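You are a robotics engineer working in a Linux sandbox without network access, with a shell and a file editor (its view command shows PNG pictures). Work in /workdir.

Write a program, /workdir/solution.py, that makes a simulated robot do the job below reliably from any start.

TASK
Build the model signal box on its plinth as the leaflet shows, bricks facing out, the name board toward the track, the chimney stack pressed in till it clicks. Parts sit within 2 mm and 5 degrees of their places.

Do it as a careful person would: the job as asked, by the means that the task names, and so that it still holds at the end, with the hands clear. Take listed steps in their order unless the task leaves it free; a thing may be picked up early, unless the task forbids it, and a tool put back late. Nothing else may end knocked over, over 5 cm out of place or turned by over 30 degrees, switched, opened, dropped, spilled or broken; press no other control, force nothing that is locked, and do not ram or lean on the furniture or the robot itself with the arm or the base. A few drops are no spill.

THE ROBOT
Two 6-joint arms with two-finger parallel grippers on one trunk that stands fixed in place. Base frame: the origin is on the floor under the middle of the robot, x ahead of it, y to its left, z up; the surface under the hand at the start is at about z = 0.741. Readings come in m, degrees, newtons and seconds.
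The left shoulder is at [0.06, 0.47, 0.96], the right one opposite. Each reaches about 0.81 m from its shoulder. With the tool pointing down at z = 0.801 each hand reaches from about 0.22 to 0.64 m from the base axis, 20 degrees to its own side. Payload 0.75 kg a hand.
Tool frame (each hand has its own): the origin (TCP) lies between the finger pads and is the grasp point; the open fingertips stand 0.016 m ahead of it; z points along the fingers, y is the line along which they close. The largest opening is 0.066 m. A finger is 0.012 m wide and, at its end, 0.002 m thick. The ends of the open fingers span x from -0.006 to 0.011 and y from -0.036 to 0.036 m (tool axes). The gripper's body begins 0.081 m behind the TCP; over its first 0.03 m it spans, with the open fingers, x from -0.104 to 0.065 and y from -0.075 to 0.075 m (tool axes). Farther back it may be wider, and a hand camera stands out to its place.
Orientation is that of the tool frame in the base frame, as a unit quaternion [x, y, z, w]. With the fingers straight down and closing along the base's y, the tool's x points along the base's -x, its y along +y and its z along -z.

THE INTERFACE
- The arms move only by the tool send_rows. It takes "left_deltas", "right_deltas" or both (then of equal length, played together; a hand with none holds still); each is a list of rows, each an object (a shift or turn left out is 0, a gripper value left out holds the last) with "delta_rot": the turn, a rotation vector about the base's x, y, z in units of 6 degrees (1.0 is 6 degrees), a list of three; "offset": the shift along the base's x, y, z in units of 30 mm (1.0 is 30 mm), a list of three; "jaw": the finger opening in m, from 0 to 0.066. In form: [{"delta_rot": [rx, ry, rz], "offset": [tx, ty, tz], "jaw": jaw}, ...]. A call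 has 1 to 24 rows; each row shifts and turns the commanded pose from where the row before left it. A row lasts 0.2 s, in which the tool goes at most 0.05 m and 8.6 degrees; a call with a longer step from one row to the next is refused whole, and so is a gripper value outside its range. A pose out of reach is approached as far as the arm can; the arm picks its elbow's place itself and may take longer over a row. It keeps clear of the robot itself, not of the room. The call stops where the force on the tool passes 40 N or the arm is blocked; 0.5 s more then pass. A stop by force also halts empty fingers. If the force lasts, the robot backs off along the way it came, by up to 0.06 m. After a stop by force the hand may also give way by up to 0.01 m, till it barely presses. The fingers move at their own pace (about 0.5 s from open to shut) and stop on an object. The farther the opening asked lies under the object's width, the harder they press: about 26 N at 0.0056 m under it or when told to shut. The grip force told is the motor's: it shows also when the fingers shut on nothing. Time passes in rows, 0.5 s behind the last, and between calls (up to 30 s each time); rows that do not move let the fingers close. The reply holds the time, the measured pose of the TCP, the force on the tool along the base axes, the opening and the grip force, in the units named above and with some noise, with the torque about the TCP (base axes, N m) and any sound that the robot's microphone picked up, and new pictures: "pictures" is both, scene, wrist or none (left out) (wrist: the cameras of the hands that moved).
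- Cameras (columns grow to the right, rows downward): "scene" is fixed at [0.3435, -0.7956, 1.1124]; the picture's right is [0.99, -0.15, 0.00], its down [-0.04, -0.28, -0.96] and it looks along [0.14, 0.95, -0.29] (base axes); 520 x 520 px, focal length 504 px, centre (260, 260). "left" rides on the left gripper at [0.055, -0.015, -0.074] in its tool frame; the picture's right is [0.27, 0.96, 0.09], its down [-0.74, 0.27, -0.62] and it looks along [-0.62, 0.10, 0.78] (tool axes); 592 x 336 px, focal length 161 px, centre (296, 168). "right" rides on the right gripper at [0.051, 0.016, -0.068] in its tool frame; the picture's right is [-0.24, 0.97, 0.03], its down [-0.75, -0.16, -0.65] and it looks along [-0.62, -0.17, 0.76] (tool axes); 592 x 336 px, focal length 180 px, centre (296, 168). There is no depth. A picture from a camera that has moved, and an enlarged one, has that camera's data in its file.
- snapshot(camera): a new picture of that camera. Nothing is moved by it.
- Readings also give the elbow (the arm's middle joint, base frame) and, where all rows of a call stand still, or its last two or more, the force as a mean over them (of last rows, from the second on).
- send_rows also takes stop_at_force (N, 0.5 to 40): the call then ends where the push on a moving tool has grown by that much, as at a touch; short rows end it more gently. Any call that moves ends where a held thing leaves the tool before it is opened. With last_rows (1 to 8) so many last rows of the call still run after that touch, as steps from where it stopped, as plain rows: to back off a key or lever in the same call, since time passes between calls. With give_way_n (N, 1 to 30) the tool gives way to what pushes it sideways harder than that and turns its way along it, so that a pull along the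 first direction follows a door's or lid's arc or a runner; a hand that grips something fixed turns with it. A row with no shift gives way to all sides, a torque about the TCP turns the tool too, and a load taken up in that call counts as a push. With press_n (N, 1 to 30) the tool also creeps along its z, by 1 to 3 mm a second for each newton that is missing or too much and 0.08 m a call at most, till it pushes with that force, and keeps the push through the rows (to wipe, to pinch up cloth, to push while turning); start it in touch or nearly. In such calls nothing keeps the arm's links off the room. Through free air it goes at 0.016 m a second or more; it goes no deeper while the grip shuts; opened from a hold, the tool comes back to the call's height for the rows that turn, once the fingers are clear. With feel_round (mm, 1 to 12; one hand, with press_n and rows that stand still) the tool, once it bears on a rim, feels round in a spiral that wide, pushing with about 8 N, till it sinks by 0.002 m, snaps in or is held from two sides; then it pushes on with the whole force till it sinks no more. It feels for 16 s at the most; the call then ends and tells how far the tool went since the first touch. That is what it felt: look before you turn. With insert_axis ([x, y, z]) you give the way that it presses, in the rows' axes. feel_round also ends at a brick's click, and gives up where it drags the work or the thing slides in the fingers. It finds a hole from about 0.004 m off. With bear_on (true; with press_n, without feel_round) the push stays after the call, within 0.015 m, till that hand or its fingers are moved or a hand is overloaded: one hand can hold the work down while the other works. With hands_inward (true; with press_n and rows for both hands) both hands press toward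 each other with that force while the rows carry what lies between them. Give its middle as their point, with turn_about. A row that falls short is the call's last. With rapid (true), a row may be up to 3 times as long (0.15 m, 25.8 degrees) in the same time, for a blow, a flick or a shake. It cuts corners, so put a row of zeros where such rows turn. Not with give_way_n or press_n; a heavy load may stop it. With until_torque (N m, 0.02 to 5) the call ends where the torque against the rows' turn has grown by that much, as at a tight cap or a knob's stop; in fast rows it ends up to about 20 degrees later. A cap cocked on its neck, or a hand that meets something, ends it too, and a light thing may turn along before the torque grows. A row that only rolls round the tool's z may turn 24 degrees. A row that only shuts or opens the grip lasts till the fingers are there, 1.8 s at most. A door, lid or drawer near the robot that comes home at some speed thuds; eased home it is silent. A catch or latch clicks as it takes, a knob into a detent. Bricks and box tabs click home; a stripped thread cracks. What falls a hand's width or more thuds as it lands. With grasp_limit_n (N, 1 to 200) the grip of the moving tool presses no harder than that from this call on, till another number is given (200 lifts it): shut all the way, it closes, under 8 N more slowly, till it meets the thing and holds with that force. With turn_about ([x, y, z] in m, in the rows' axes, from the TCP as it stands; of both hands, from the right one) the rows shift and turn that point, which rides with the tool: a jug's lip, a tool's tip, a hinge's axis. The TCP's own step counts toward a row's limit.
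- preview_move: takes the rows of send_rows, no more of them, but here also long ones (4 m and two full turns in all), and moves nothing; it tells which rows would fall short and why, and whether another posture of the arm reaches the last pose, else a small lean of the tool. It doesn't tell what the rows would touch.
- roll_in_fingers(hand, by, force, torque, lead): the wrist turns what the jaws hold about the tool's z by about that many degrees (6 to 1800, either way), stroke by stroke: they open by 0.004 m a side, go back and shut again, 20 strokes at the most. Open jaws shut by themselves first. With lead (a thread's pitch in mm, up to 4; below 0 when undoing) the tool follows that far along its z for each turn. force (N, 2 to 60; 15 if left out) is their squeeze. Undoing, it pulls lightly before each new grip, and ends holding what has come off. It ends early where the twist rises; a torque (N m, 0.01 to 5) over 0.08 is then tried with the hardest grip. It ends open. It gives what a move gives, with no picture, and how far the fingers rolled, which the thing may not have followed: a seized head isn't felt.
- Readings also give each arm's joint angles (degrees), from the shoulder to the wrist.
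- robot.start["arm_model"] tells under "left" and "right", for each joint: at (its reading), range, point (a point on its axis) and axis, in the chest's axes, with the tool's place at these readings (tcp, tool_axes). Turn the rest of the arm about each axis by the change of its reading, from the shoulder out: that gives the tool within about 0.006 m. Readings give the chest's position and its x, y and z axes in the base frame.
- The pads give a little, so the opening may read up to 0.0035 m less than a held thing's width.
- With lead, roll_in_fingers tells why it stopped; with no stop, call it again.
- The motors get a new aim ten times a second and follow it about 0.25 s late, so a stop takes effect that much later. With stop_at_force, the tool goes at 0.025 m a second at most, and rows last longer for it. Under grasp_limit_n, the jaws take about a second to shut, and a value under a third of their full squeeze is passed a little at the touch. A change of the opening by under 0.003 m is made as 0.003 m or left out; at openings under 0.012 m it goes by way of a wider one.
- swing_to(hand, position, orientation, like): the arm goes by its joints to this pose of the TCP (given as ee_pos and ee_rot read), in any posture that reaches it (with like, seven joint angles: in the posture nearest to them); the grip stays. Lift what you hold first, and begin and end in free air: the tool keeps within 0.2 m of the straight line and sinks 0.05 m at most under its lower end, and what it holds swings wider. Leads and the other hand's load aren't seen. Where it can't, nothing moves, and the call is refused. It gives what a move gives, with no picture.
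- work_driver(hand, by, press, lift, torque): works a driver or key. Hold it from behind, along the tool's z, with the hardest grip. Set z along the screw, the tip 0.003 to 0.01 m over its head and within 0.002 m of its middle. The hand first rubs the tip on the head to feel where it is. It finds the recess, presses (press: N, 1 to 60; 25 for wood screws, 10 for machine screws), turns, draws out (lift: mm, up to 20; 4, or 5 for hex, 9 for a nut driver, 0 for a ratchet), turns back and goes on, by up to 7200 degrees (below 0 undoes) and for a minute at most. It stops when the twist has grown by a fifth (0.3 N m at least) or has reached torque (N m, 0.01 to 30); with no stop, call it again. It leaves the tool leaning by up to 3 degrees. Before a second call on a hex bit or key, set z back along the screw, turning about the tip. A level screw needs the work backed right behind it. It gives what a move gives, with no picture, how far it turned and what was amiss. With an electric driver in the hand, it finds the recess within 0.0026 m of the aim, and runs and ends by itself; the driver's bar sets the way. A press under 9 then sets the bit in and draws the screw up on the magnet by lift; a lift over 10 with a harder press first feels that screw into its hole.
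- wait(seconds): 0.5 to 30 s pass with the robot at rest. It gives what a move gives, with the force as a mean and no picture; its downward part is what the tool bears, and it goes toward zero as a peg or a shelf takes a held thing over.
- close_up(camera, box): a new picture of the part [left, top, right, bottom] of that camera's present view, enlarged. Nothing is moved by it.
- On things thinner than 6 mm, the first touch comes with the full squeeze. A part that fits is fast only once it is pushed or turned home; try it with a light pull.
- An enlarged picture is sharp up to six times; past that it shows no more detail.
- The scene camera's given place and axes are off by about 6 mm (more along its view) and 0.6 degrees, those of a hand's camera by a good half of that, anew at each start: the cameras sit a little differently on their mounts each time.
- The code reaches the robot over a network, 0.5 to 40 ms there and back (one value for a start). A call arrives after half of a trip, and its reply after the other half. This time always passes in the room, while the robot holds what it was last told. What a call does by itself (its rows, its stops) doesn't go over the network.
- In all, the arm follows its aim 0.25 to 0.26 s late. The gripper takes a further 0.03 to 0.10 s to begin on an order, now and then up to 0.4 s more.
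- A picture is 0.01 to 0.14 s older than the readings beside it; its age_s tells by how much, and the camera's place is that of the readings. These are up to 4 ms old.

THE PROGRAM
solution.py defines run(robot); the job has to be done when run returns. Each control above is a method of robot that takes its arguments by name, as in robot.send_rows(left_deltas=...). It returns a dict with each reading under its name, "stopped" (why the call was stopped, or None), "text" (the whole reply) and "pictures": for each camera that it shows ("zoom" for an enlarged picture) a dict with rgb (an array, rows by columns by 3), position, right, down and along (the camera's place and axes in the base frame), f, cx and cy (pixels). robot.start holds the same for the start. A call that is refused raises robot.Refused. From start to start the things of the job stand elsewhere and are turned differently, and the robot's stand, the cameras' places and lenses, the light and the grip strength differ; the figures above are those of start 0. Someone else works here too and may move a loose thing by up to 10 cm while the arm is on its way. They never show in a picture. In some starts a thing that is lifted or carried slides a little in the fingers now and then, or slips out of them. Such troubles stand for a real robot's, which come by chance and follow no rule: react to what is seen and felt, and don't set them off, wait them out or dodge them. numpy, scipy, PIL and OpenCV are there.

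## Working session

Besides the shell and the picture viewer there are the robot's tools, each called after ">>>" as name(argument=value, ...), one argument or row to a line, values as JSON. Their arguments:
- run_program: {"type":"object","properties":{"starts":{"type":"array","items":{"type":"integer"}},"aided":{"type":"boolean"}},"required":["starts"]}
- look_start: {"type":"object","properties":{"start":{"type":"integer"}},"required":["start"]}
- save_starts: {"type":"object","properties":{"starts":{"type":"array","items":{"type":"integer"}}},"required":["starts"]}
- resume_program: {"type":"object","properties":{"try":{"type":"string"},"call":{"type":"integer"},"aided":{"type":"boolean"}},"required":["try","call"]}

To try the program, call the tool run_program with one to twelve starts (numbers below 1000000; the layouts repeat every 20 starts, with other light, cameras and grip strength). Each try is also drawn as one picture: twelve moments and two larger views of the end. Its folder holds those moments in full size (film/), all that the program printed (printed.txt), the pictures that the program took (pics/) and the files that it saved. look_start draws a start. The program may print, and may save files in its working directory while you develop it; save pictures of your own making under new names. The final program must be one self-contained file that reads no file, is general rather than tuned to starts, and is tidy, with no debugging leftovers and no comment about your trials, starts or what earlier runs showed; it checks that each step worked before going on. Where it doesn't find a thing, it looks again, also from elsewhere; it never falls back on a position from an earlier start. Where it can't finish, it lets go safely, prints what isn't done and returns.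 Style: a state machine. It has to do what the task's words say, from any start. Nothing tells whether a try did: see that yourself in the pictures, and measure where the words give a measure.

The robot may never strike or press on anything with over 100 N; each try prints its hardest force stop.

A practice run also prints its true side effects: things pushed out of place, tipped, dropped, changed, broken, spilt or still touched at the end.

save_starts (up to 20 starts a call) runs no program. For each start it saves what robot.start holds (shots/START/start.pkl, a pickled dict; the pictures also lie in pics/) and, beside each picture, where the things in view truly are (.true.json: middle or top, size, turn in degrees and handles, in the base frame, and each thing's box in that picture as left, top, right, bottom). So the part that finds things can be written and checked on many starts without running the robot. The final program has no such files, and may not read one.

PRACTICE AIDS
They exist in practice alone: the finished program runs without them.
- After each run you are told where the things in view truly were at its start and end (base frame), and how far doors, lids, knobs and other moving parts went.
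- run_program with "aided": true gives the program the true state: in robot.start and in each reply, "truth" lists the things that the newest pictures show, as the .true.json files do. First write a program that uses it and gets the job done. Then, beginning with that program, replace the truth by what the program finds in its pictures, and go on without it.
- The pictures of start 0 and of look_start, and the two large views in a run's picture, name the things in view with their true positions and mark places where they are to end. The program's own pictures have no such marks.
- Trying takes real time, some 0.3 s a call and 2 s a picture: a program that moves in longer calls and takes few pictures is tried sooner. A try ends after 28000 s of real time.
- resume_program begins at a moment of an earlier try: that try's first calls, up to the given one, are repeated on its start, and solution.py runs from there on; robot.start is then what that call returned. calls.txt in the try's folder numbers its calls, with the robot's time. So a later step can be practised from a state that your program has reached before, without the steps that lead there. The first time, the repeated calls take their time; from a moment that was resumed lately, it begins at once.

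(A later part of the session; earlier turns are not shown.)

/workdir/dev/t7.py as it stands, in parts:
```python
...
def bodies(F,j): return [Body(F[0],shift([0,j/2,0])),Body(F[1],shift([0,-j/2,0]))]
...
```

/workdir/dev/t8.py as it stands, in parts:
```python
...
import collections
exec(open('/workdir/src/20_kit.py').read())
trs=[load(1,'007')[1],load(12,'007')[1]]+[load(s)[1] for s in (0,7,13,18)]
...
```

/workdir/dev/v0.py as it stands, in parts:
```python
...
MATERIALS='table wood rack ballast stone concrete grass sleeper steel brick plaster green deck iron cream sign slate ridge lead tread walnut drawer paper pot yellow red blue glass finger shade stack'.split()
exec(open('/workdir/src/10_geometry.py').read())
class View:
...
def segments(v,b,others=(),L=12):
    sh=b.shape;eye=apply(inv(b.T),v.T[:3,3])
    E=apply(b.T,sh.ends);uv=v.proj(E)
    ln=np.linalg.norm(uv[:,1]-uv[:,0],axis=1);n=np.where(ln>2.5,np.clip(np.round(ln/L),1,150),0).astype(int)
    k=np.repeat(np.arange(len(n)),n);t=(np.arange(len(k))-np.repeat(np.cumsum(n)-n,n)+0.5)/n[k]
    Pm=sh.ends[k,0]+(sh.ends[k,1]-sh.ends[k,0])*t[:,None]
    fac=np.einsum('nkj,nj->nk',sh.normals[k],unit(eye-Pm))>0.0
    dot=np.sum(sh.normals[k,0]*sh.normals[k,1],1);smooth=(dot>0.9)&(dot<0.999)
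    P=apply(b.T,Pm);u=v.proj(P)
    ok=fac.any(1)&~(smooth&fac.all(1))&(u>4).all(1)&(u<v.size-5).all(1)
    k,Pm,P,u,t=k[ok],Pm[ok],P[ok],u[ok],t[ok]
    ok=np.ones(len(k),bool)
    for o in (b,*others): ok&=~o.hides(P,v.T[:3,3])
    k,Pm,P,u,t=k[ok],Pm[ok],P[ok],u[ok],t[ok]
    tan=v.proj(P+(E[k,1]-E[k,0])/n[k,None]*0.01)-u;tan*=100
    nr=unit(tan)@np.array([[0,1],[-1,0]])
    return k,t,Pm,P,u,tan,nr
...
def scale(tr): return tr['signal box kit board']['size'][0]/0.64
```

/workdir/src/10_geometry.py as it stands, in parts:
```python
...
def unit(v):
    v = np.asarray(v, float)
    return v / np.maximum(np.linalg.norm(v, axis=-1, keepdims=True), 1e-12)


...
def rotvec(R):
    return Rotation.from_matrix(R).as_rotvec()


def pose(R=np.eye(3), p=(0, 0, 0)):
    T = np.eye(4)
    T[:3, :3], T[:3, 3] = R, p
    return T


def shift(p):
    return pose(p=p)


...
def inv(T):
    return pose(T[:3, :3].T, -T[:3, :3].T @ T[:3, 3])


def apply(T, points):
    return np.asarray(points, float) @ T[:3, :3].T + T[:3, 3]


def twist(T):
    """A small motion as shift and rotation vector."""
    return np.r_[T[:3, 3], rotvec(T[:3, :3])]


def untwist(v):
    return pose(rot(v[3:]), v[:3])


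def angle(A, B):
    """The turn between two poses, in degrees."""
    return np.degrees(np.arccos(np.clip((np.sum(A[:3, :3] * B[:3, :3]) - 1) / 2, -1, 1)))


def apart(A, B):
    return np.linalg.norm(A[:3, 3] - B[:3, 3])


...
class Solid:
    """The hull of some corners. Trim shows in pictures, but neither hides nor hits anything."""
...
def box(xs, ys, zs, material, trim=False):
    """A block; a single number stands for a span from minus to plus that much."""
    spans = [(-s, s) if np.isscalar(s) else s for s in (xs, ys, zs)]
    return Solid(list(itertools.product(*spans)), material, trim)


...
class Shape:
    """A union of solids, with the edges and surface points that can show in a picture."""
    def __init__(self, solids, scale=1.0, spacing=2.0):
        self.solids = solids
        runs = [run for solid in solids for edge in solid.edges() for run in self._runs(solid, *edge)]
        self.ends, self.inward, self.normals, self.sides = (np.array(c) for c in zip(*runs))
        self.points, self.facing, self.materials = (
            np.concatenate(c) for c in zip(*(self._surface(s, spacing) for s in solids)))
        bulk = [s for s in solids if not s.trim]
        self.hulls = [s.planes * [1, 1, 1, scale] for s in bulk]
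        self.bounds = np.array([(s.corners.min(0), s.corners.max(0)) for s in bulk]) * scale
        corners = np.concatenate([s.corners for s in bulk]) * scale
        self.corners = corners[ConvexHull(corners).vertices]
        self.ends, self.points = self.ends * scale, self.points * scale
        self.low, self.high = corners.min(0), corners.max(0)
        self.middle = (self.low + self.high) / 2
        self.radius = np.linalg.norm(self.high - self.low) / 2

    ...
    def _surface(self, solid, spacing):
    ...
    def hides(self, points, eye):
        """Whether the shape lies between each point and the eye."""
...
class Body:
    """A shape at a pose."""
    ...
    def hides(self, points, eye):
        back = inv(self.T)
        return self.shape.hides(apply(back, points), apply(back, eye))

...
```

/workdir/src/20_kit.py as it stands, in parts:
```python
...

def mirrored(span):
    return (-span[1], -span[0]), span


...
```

```bash
cd /workdir; cat > src/00_head.py <<'E'
"""Builds the model signal box on its plinth.

Both arms are first calibrated against the plinth with their own cameras. Then a state machine
takes the parts in the leaflet's order: it finds one, plans a grasp, picks it up, measures how it
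lies in the fingers, feeds it into its seat and checks in pictures that it sits there.

Lengths are in millimetres. A pose is a 4 x 4 matrix, in the base frame unless said otherwise.
"""

import enum
import functools
import itertools

import cv2
import numpy as np
from scipy.spatial import ConvexHull
from scipy.spatial.transform import Rotation
E
cat > src/30_vision.py <<'E'


# ---------------------------------------------------------------------------------------------
# Matching shapes with pictures
# ---------------------------------------------------------------------------------------------

def sample(image, pixels):
    """The image's values at an array of pixel positions; zero outside it."""
    flat = np.asarray(pixels, np.float32).reshape(len(pixels), -1, 2)
    return cv2.remap(image, flat, None, cv2.INTER_LINEAR).reshape(pixels.shape[:-1] + image.shape[2:])


class View:
    """A picture, its camera's pose and lens, and the pieces of the robot that stand in its way."""

    def __init__(self, rgb, f, centre, T, blockers=()):
        self.rgb, self.f, self.centre, self.T = rgb, f, centre, T
        self.blockers = list(blockers)
        self.size = np.array(rgb.shape[1::-1])
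        self.cast = np.zeros(3, np.float32)
        self.free = np.ones(rgb.shape[:2], np.float32)
        self._cache = {}

    def _cached(self, key, make):
        if key not in self._cache:
            self._cache[key] = make()
        return self._cache[key]

    @property
    def eye(self):
        return self.T[:3, 3]

    @property
    def smooth(self):
        return self._cached('smooth', lambda: cv2.GaussianBlur(self.rgb.astype(np.float32), (0, 0), 0.7))

    @property
    def tones(self):
        """Redness, blueness and brightness, on a log scale."""
        mix = np.array([[1, -1, 0], [0, -1, 1], [1 / 3, 1 / 3, 1 / 3]])
        return self._cached('tones', lambda: cv2.transform(np.log(self.smooth + 10), mix))

    def project(self, points):
        q = apply(inv(self.T), points)
        return q[..., :2] / np.maximum(q[..., 2:], 0.01) * self.f + self.centre

    def pixels_per_mm(self, point):
        return self.f / max((point - self.eye) @ self.T[:3, 2], 1)

    def frames(self, points, border=3):
        pixels = self.project(points)
        return ((pixels > border) & (pixels < self.size - 1 - border)).all(-1)

    def sees(self, points, bodies):
        seen = np.ones(len(points), bool)
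        for body in bodies:
            seen[seen] = ~body.hides(points[seen], self.eye)
        return seen

    def reduced(self, factor):
        """The same view with pixels about that many times as large."""
        factor = 2 ** (max(round(2 * np.log2(factor)), 0) / 2)

        def make():
            rgb, free = (cv2.resize(image, None, fx=1 / factor, fy=1 / factor, interpolation=cv2.INTER_AREA)
                         for image in (self.rgb, self.free))
            small = View(rgb, self.f / factor, (self.centre + 0.5) / factor - 0.5, self.T)
            small.cast, small.free = self.cast, free
            return small

        small = self._cached(factor, make)
        small.T, small.blockers = self.T, self.blockers
        return small

    def mask(self, bodies):
        """Leaves the pixels that these bodies and the blockers cover out of all searches."""
        self.free = np.ones_like(self.free)
        for body in (*self.blockers, *bodies):
            for corners in body.shape.lumps:
                pixels = self.project(apply(body.T, corners))
                outline = cv2.convexHull(np.clip(pixels, -3e4, 3e4).round().astype(np.int32))
                cv2.fillConvexPoly(self.free, outline, 0)
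        self.free = cv2.erode(self.free, np.ones((5, 5)))
        self._cache.clear()

    def balance(self, bodies):
        """Finds the picture's exposure and colour cast from the bodies that it is known to show."""
        differences = []
        for body in bodies:
            points, looks, _ = facets(self, body, bodies, 1500, True)
            if len(points):
                pixels = self.project(points)
                differences += list((sample(self.tones, pixels) - LOOK_TONES[looks])[sample(self.free, pixels) > 0.9])
        if len(differences) < 10:
            differences = self.tones[self.free > 0][::20] - LOOK_TONES[0]
        self.cast = np.median(differences, 0).astype(np.float32)
        self._cache.clear()

    def _likeness(self, look):
        def make():
            spread = LOOK_SPREADS[look]
            mix = np.c_[np.diag(1 / spread), -(LOOK_TONES[look] + self.cast) / spread]
            distance = cv2.transform(np.square(cv2.transform(self.tones, mix)), np.ones((1, 3)))
            return np.float32(1 / spread.prod()) / np.square(np.square(1 + distance / 6))

        return self._cached(('likeness', look), make)

    def evidence(self, look):
        """From 1 where a pixel has that look to -1 where it has that of the board or the table."""
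        def make():
            own = self._likeness(look)
            ground = sum(self._likeness(k) for k in range(4) if k // 2 != look // 2)
            return (own - ground - 20) / (own + ground + 40) * self.free

        return self._cached(('evidence', look), make)

    @property
    def grain(self):
        """The strength of the edges, as a vector at twice the angle of their normal."""
        def make():
            image = np.log(self.smooth + 25)
            gx, gy = cv2.Sobel(image, -1, 1, 0), cv2.Sobel(image, -1, 0, 1)
            xx, xy, yy = (cv2.transform(m, np.ones((1, 3))) for m in (gx * gx, gx * gy, gy * gy))
            return np.dstack([xx - yy, 2 * xy]) * (self.free / (xx + yy + 0.5))[..., None]

        return self._cached('grain', make)


def facets(view, body, bodies, most, framed):
    """Points of the body's surface that face the camera, with their looks and apparent areas."""
    shape = body.shape
    stride = -(-len(shape.points) // most)
    points, normals = apply(body.T, shape.points[::stride]), shape.facing[::stride] @ body.T[:3, :3].T
    slant = np.sum(normals * unit(view.eye - points), 1)
    keep = (slant > 0.15) & (view.frames(points) if framed else True)
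    keep[keep] = view.sees(points[keep], bodies)
    looks = 2 * shape.materials[::stride] + (normals[:, 2] < 0.5)
    return points[keep], looks[keep], slant[keep] * stride / len(shape.points) * 4


class Outline:
    """Pieces of a body's edges, each some pixels long, that a view can see past the given bodies."""

    def __init__(self, view, body, bodies, length, framed=True):
        shape = body.shape
        ends = apply(body.T, shape.ends)
        span = np.linalg.norm(np.diff(view.project(ends), axis=1)[:, 0], axis=1)
        count = np.where(span > 2.5, np.clip(np.round(span / length), 1, 150), 0).astype(int)
        k = np.repeat(np.arange(len(count)), count)
        steps = (ends[k, 1] - ends[k, 0]) / count[k, None]
        points = ends[k, 0] + steps * (np.arange(len(k)) - (np.cumsum(count) - count)[k] + 0.5)[:, None]
        normals = shape.normals[k] @ body.T[:3, :3].T
        facing = np.einsum('nkj,nj->nk', normals, view.eye - points) > 0
        bend = np.sum(normals[:, 0] * normals[:, 1], 1)
        rounded = (bend > 0.9) & (bend < 0.999) & facing.all(1)
        keep = facing.any(1) & ~rounded & (view.frames(points, 4) if framed else True)
        keep[keep] = view.sees(points[keep], bodies)
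        self.points, self.runs = points[keep], k[keep]
        self.pixels = view.project(self.points)
        self.along = (view.project(self.points + 0.01 * steps[keep]) - self.pixels) * 100
        self.across = unit(self.along) @ np.array([[0, 1], [-1, 0]])
        crease = facing[keep].all(1) & (shape.sides[self.runs, 0] == shape.sides[self.runs, 1])
        self.weights = np.minimum(np.linalg.norm(self.along, axis=1) / length, 1) * np.where(crease, 0.5, 1)

    def steps_nearby(self, view, reach):
        """The steps in colour across each piece: how far off they lie and how clear they are."""
        across, along = np.arange(-reach - 2, reach + 3), np.linspace(-0.4, 0.4, 5)
        grid = (self.pixels[:, None, None] + self.along[:, None, None] * along[:, None, None]
                + self.across[:, None, None] * across[:, None])
        profile = sample(view.smooth, np.clip(grid, 0, view.size - 1)).mean(1)
        slope = np.linalg.norm((profile[:, 2:] - profile[:, :-2]) / (profile.mean(1, keepdims=True) + 25), axis=2)
        before, at, after = slope[:, :-2], slope[:, 1:-1], slope[:, 2:]
        peak = (at >= before) & (at > after) & (at > 0.04)
        fraction = np.where(peak, 0.5 * (before - after) / np.minimum(before - 2 * at + after, -1e-6), 0)
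        return across[2:-2] + fraction, np.where(peak, at / (at + 0.15), 0)


def sweep(views, body, offsets, step, others=()):
    """How well the body matches the views, in colours and edges, at each of these offsets."""
    total, weight = np.zeros(len(offsets)), np.full(len(offsets), 0.3)
    for whole in views:
        inside = np.flatnonzero(whole.frames(body.middle + offsets,
                                             -0.5 * body.shape.radius * whole.pixels_per_mm(body.middle)))
        if not len(inside):
            continue
        view = whole.reduced(step * whole.pixels_per_mm(body.middle) / 2)
        lens = np.array([[view.f, 0, view.centre[0]], [0, view.f, view.centre[1]], [0, 0, 1]]) @ view.T[:3, :3].T
        moves = (offsets[inside] @ lens.T).astype(np.float32)

        def read(image, points):
            rays = ((points - view.eye) @ lens.T).astype(np.float32)
            u, v, w = (rays[:, i, None] + moves[:, i] for i in range(3))
            w = np.maximum(w, 1)
            return cv2.remap(image, u / w, v / w, cv2.INTER_LINEAR)

        points, looks, areas = facets(view, body, (body, *others), 400, False)
        length = max(3.0, body.shape.radius * view.pixels_per_mm(body.middle) / 6)
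        outline = Outline(view, body, (body, *others), length, False)
        if len(points) < 3 or len(outline.points) < 3:
            continue
        colour = sum(areas[looks == k] @ read(view.evidence(k), points[looks == k]) for k in set(looks))
        nx, ny = outline.across.T
        wanted = np.c_[nx * nx - ny * ny, 2 * nx * ny] * (outline.weights / outline.weights.sum())[:, None]
        edges = np.einsum('nmk,nk->m', read(view.grain, outline.points), wanted.astype(np.float32))
        total[inside] += 0.5 * colour / areas.sum() + edges
        weight[inside] += read(view.free, points[::4]).mean(0)
    return total / weight


def square(u, v, reach, step):
    """Offsets on a grid along two directions, out to a circle."""
    marks = np.arange(-(reach // step), reach // step + 1) * step
    return np.array([a * u + b * v for a in marks for b in marks if np.hypot(a, b) <= reach + step / 2])


def scan(views, shape, poses, offsets, step, others=()):
    """For each pose its best offset: scores and shifted poses, the best first."""
    found = []
    for T in poses:
        scores = sweep(views, Body(shape, T), offsets, step, others)
        found.append((scores.max(), shift(offsets[scores.argmax()]) @ T))
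    return sorted(found, key=lambda item: -item[0])


class Fit:
    """The common motion that lays some bodies' edges on those in the views. Beforehand it is known
    to about `spread` (three shifts, three turns in degrees) along and about the anchor's axes."""

    def __init__(self, views, bodies, others, anchor, spread, reaches=(6, 4, 3, 2)):
        self.anchor, self.x = anchor, np.zeros(6)
        prior = np.diag(1 / np.r_[spread[:3], np.radians(spread[3:])] ** 2)
        self.information, self.share, self.count = prior, 0.0, 0.0
        for reach in reaches:
            rows = [row for view in views for body in bodies if (row := self._rows(view, body, bodies, others, reach))]
            if not rows:
                break
            slopes, offsets, clarity, weights = (np.concatenate(c) for c in zip(*rows))
            change, each = np.zeros(6), np.arange(len(slopes))
            for width in np.geomspace(reach / 2, max(reach / 5, 0.6), 6):
                votes = clarity / (1 + ((offsets - (slopes @ change)[:, None]) / width) ** 2 / 2) ** 2
                best = votes.argmax(1)
                trust = votes[each, best] * weights / width ** 2
                self.information = slopes.T * trust @ slopes + prior
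                change = np.linalg.solve(self.information, slopes.T @ (trust * offsets[each, best]) - prior @ self.x)
            self.x = twist(untwist(change) @ untwist(self.x))
            self.count = weights.sum()
            self.share = weights @ (votes[each, best] > 0.1) / self.count

    @property
    def motion(self):
        return self.anchor @ untwist(self.x) @ inv(self.anchor)

    def _rows(self, view, body, bodies, others, reach):
        moved = [Body(b.shape, self.motion @ b.T) for b in bodies]
        outline = Outline(view, moved[bodies.index(body)], (*view.blockers, *moved, *others), 12)
        if not len(outline.points):
            return None
        q = apply(inv(view.T), outline.points)
        pull = np.c_[outline.across, -np.sum(outline.across * q[:, :2], 1) / q[:, 2]] * (view.f / q[:, 2:])
        pull = pull @ view.T[:3, :3].T @ self.anchor[:3, :3]
        slopes = np.c_[pull, np.cross(apply(inv(self.anchor), outline.points), pull)]
        return slopes, *outline.steps_nearby(view, reach), outline.weights

    def doubt(self, points):
        """The largest uncertainty, in any direction, that is left in the places of these points."""
        covariance = np.linalg.inv(self.information)
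        levers = [np.c_[np.eye(3), np.cross(np.eye(3), p).T] for p in apply(inv(self.anchor), points)]
        return max(np.sqrt(np.linalg.eigvalsh(lever @ covariance @ lever.T)[-1]) for lever in levers)
E
python3 - <<'E'
s=open('src/10_geometry.py').read()
s=s.replace("""        self.bounds = np.array([(s.corners.min(0), s.corners.max(0)) for s in bulk]) * scale
        corners = np.concatenate([s.corners for s in bulk]) * scale
""","""        self.lumps = [s.corners * scale for s in bulk]
        corners = np.concatenate(self.lumps)
""")
s=s.replace("""        self.points, self.facing, self.materials = (
            np.concatenate(c) for c in zip(*(self._surface(s, spacing) for s in solids)))
""","""        surface = [np.concatenate(c) for c in zip(*(self._surface(s, spacing) for s in solids))]
        mixed = np.argsort(np.arange(len(surface[0])) * 0.618034 % 1)
        self.points, self.facing, self.materials = (c[mixed] for c in surface)
""")
open('src/10_geometry.py','w').write(s)
s=open('src/30_vision.py').read()
s=s.replace("""    stride = -(-len(shape.points) // most)
""","").replace("[::stride]","[:most]").replace("slant[keep] * stride / len(shape.points) * 4","slant[keep]")
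open('src/30_vision.py','w').write(s)
s=open('src/20_kit.py').read()
s=s.replace("""

def mirrored""","""
# Redness, blueness and brightness of each material against the board's wood, then their spreads.
TONES = {
    'wood': (0, 0, 0, .03, .05, .17), 'table': (-.1, .21, -.08, .03, .04, .17),
    'rack': (.08, .03, -.5, .05, .06, .25), 'ballast': (-.1, .21, -.3, .04, .05, .2),
    'stone': (-.09, .17, -.05, .04, .05, .3), 'concrete': (-.09, .16, .08, .03, .04, .2),
    'grass': (-.4, -.2, -.46, .07, .08, .2), 'sleeper': (-.02, .17, -.65, .06, .05, .25),
    'steel': (-.1, .2, 0, .05, .06, .35), 'brick': (.2, .12, -.3, .16, .08, .33),
    'plaster': (-.17, .33, .5, .04, .06, .3), 'green': (-.48, -.02, -.65, .15, .12, .28),
    'deck': (.1, -.12, -.3, .05, .09, .25), 'iron': (-.14, .3, -.95, .06, .08, .25),
    'cream': (-.09, .12, .2, .04, .06, .3), 'sign': (.35, .28, -.5, .25, .1, .4),
    'slate': (-.2, .36, -.62, .04, .05, .22), 'ridge': (.25, .13, -.39, .12, .08, .2),
    'lead': (-.18, .35, -.15, .05, .06, .25), 'tread': (.13, -.02, -.5, .1, .08, .38),
    'walnut': (.13, .09, -.55, .08, .07, .25), 'drawer': (.15, -.04, -.25, .07, .08, .28),
    'paper': (-.13, .23, .35, .04, .04, .15), 'pot': (.33, .03, -.35, .12, .12, .3),
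    'stack': (.37, .18, -.35, .22, .09, .28), 'yellow': (.05, -.7, -.2, .1, .5, .35),
    'red': (.7, .25, -.55, .4, .25, .3), 'blue': (-.45, .8, -.5, .25, .35, .3),
    'shade': (-.08, .1, -1, .12, .1, .35), 'finger': (-.14, .3, -.85, .06, .08, .4),
}
MATERIALS = list(TONES)
# Each material has two looks: lit from above, and darker and warmer on a side or in shadow.
LOOK_TONES = np.array([np.add(tone[:3], side) for tone in TONES.values() for side in (0, (.05, -.11, -.55))])
LOOK_SPREADS = np.array([np.multiply(tone[3:], side) for tone in TONES.values() for side in (1, 1.3)])


def mirrored""",1)
open('src/20_kit.py','w').write(s)
E
cat > src/40_arm.py <<'E'


# ---------------------------------------------------------------------------------------------
# The gripper, in the tool's axes, with the origin between the ends of the fingers
# ---------------------------------------------------------------------------------------------

WIDE_OPEN = 66.0


def finger_shape(side):
    def slab(outline, thickest):
        return Solid([(x, side * y, z) for x, z in outline
                      for y in (-0.102 * z, min(1.75 - 0.437 * z, thickest))], 'finger')

    ring = np.arange(16) * np.pi / 8
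    return Shape([slab([(-4.95, 0), (4.95, 0), (15.55, -53), (-24.1, -53)], 25),
                  slab([(-24.1, -53), (15, -53), (15, -72), (-31, -72)], 24.5),
                  slab(zip(12.1 + 12.2 * np.cos(ring), -67.1 + 12.2 * np.sin(ring)), 24),
                  slab([(-23, -72), (17, -72), (17, -90), (-23, -90)], 27)], spacing=4)


FINGERS = {side: finger_shape(side) for side in (1, -1)}
HAND = Shape([box((-23, 27), 77, (-121, -90), 'finger'), box((-42, 12), 25, (-230, -121), 'finger'),
              box((-124, -42), 22, (-160, -110), 'finger'), box((27, 64), 30, (-115, -80), 'finger')], spacing=9)


def fingers_at(tool, opening):
    return [Body(shape, tool @ shift(Y * side * opening / 2)) for side, shape in FINGERS.items()]


# ---------------------------------------------------------------------------------------------
# The arms
# ---------------------------------------------------------------------------------------------

UPPER_ARM, FOREARM, WRIST_TO_TCP, CRANK = 305.85, 300.0, 199.7, np.radians(11.23)
TOOL_AXES = np.array([[0, 0, 1], [0, 1, 0], [-1, 0, 0.0]])
DOWN = pose(np.diag([-1.0, 1, -1]))
JOINT_LOW, JOINT_HIGH = np.radians([[-120, -60, 30, -110, 12, -170], [120, 66, 165, 110, 120, 170]])


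class Trouble(Exception):
    """A step did not come out as it should have."""


class Blocked(Trouble):
    """An arm was stopped on its way."""


def spin(axis, angles):
    """Rotation matrices about a coordinate axis."""
    R = np.zeros(np.shape(angles) + (3, 3))
    a, b = (axis + 1) % 3, (axis + 2) % 3
    R[..., axis, axis] = 1
    R[..., a, a] = R[..., b, b] = np.cos(angles)
    R[..., b, a], R[..., a, b] = np.sin(angles), -np.sin(angles)
    return R


def camera_pose(picture):
    axes = np.array([picture['right'], picture['down'], picture['along']]).T
    return pose(Rotation.from_matrix(axes).as_matrix(), np.array(picture['position']) * 1000)


class Arm:
    """One arm. Its joints are read with errors that `errors` models: an offset and a sag under
    the arm's weight for each joint, and a shift and turn of the camera on its bracket."""

    ERROR_SPREADS = np.r_[[0.05] * 6, 1e-6, [0.005] * 2, [0.02] * 2, 1e-6, [4] * 3, [0.006] * 3]

    def __init__(self, robot, name):
        self.robot, self.name = robot, name
        self.side = 1 if name == 'left' else -1
        self.shoulder = np.array([60.0, 470 * self.side, 960])
        self.errors = np.zeros(18)
        self._take(robot.start)
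        self.command = self.reading
        picture = robot.start['pictures'][name]
        self.mount = inv(self.reading) @ camera_pose(picture)
        self.camera_to_tool = inv(self.mount) @ shift((2, 0, 17))
        self.f, self.size = picture['f'], np.array(picture['rgb'].shape[1::-1])
        self.home = np.radians([-25 * self.side, -25, 115, 0, 90, 0])

    # Kinematics; all of it takes arrays of postures or poses as well.

    def _links(self, q):
        waist = spin(2, q[..., 0])
        elbow = self.shoulder + (waist @ spin(1, q[..., 1] + CRANK))[..., 2] * UPPER_ARM
        forearm = waist @ spin(1, q[..., 1] + q[..., 2] - np.pi / 2) @ spin(0, q[..., 3])
        hand = forearm @ spin(1, q[..., 4]) @ spin(0, q[..., 5]) @ TOOL_AXES
        return waist, elbow, forearm, elbow + forearm[..., 0] * FOREARM, hand

    def forward(self, q):
        *_, wrist, hand = self._links(q)
        T = np.zeros(q.shape[:-1] + (4, 4))
        T[..., :3, :3], T[..., :3, 3], T[..., 3, 3] = hand, wrist + hand[..., 2] * WRIST_TO_TCP, 1
        return T

    def inverse(self, T):
        x, y, z = np.moveaxis(T[..., :3, 3] - T[..., :3, 2] * WRIST_TO_TCP - self.shoulder, -1, 0)
        far = np.clip(np.sqrt(x * x + y * y + z * z), 10, UPPER_ARM + FOREARM - 0.01)
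        waist = np.arctan2(y, x)
        upper = np.arctan2(np.hypot(x, y), z) - np.arccos((UPPER_ARM ** 2 + far ** 2 - FOREARM ** 2) / (2 * UPPER_ARM * far))
        bend = np.arccos((far ** 2 - UPPER_ARM ** 2 - FOREARM ** 2) / (2 * UPPER_ARM * FOREARM))
        M = spin(1, np.pi / 2 - upper - bend) @ spin(2, -waist) @ T[..., :3, :3] @ TOOL_AXES.T
        return np.stack([waist, upper - CRANK, bend + CRANK, np.arctan2(M[..., 1, 0], -M[..., 2, 0]),
                         np.arccos(np.clip(M[..., 0, 0], -1, 1)), np.arctan2(M[..., 0, 1], M[..., 0, 2])], -1)

    def loads(self, q):
        """Roughly the torques that the arm's weight puts on its joints, in newton metres."""
        waist, elbow, forearm, wrist, hand = self._links(q)
        weights = ((self.shoulder / 3 + elbow / 1.5, 7.8), (0.35 * elbow + 0.65 * wrist, 6.9),
                   (wrist + 95 * hand[..., 2], 7.4))
        hinges = ((self.shoulder, waist[..., 1], 0), (elbow, waist[..., 1], 1), (wrist, forearm[..., 0], 2),
                  (wrist, forearm[..., 1], 2))
        torques = np.zeros(q.shape)
        for joint, (point, axis, first) in enumerate(hinges, 1):
            lever = sum((centre - point) * newtons for centre, newtons in weights[first:]) / 1000
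            torques[..., joint] = lever[..., 0] * axis[..., 1] - lever[..., 1] * axis[..., 0]
        return torques

    def camera_at(self, q):
        true = q + self.errors[:6] + self.errors[6:12] * self.loads(q)
        return self.forward(true) @ self.mount @ untwist(self.errors[12:])

    def tool_at(self, q):
        return self.camera_at(q) @ self.camera_to_tool

    def posture(self, tool):
        """The joint readings at which the fingers truly are at this pose."""
        q = self.inverse(tool @ inv(self.mount @ untwist(self.errors[12:]) @ self.camera_to_tool)) - self.errors[:6]
        sag = self.errors[6:12]
        return q - sag * self.loads(q - sag * self.loads(q))

    def leeway(self, tool):
        """By how many degrees the joints stay inside their working ranges at this pose."""
        q = self.posture(tool)
        return np.degrees(np.minimum(q - JOINT_LOW, JOINT_HIGH - q).min(-1))

    @property
    def tool(self):
        return self.tool_at(self.q)

    def sight_pose(self, target, orientation, distance):
        """The pose with that orientation from which the camera sees the target clear of the fingers."""
        camera = inv(self.camera_to_tool)
        spot = apply(camera, distance * unit((0, -0.28 * self.size[1], self.f)))
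        return pose(orientation[:3, :3], target - orientation[:3, :3] @ spot)

    # Motion

    def _take(self, reply):
        self.reply = reply
        self.reading = pose(Rotation.from_quat(reply[self.name + '_ee_rot']).as_matrix(),
                            np.array(reply[self.name + '_ee_pos']) * 1000)
        self.q = self.inverse(self.reading)
        self.opening = reply[self.name + '_grip_width'] * 1000

    def _send(self, rows, **options):
        self._take(self.robot.send_rows(**{self.name + '_deltas': rows}, **options))
        if self.reply['stopped']:
            self.command = self.reading
            raise Blocked(f"the {self.name} arm stopped: {self.reply['stopped']}")

    @property
    def aim(self):
        """The posture that the motors are told to take."""
        return self.inverse(self.command)

    def drive(self, postures):
        """Gives the motors these postures as their aims, one for each row."""
        for first in range(0, len(postures), 24):
            rows = []
            for T in self.forward(np.array(postures[first:first + 24])):
                rows.append({'offset': ((T[:3, 3] - self.command[:3, 3]) / 30).tolist(),
                             'delta_rot': (np.degrees(rotvec(T[:3, :3] @ self.command[:3, :3].T)) / 6).tolist()})
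                self.command = T
            self._send(rows)

    def ramp(self, start, end, pace=30.0):
        """Postures from one to another, with the tool going about `pace` from each to the next."""
        fine = self.forward(np.linspace(start, end, 21))
        rows = max(max(apart(a, b) / pace, angle(a, b) / (pace / 4)) for a, b in zip(fine, fine[1:])) * 20
        return list(np.linspace(start, end, int(rows) + 2)[1:])

    def grip(self, opening, force=200):
        self._send([{'jaw': float(np.clip(opening, 0, WIDE_OPEN)) / 1000}], grasp_limit_n=force)
E
```

```text
(no output)
```

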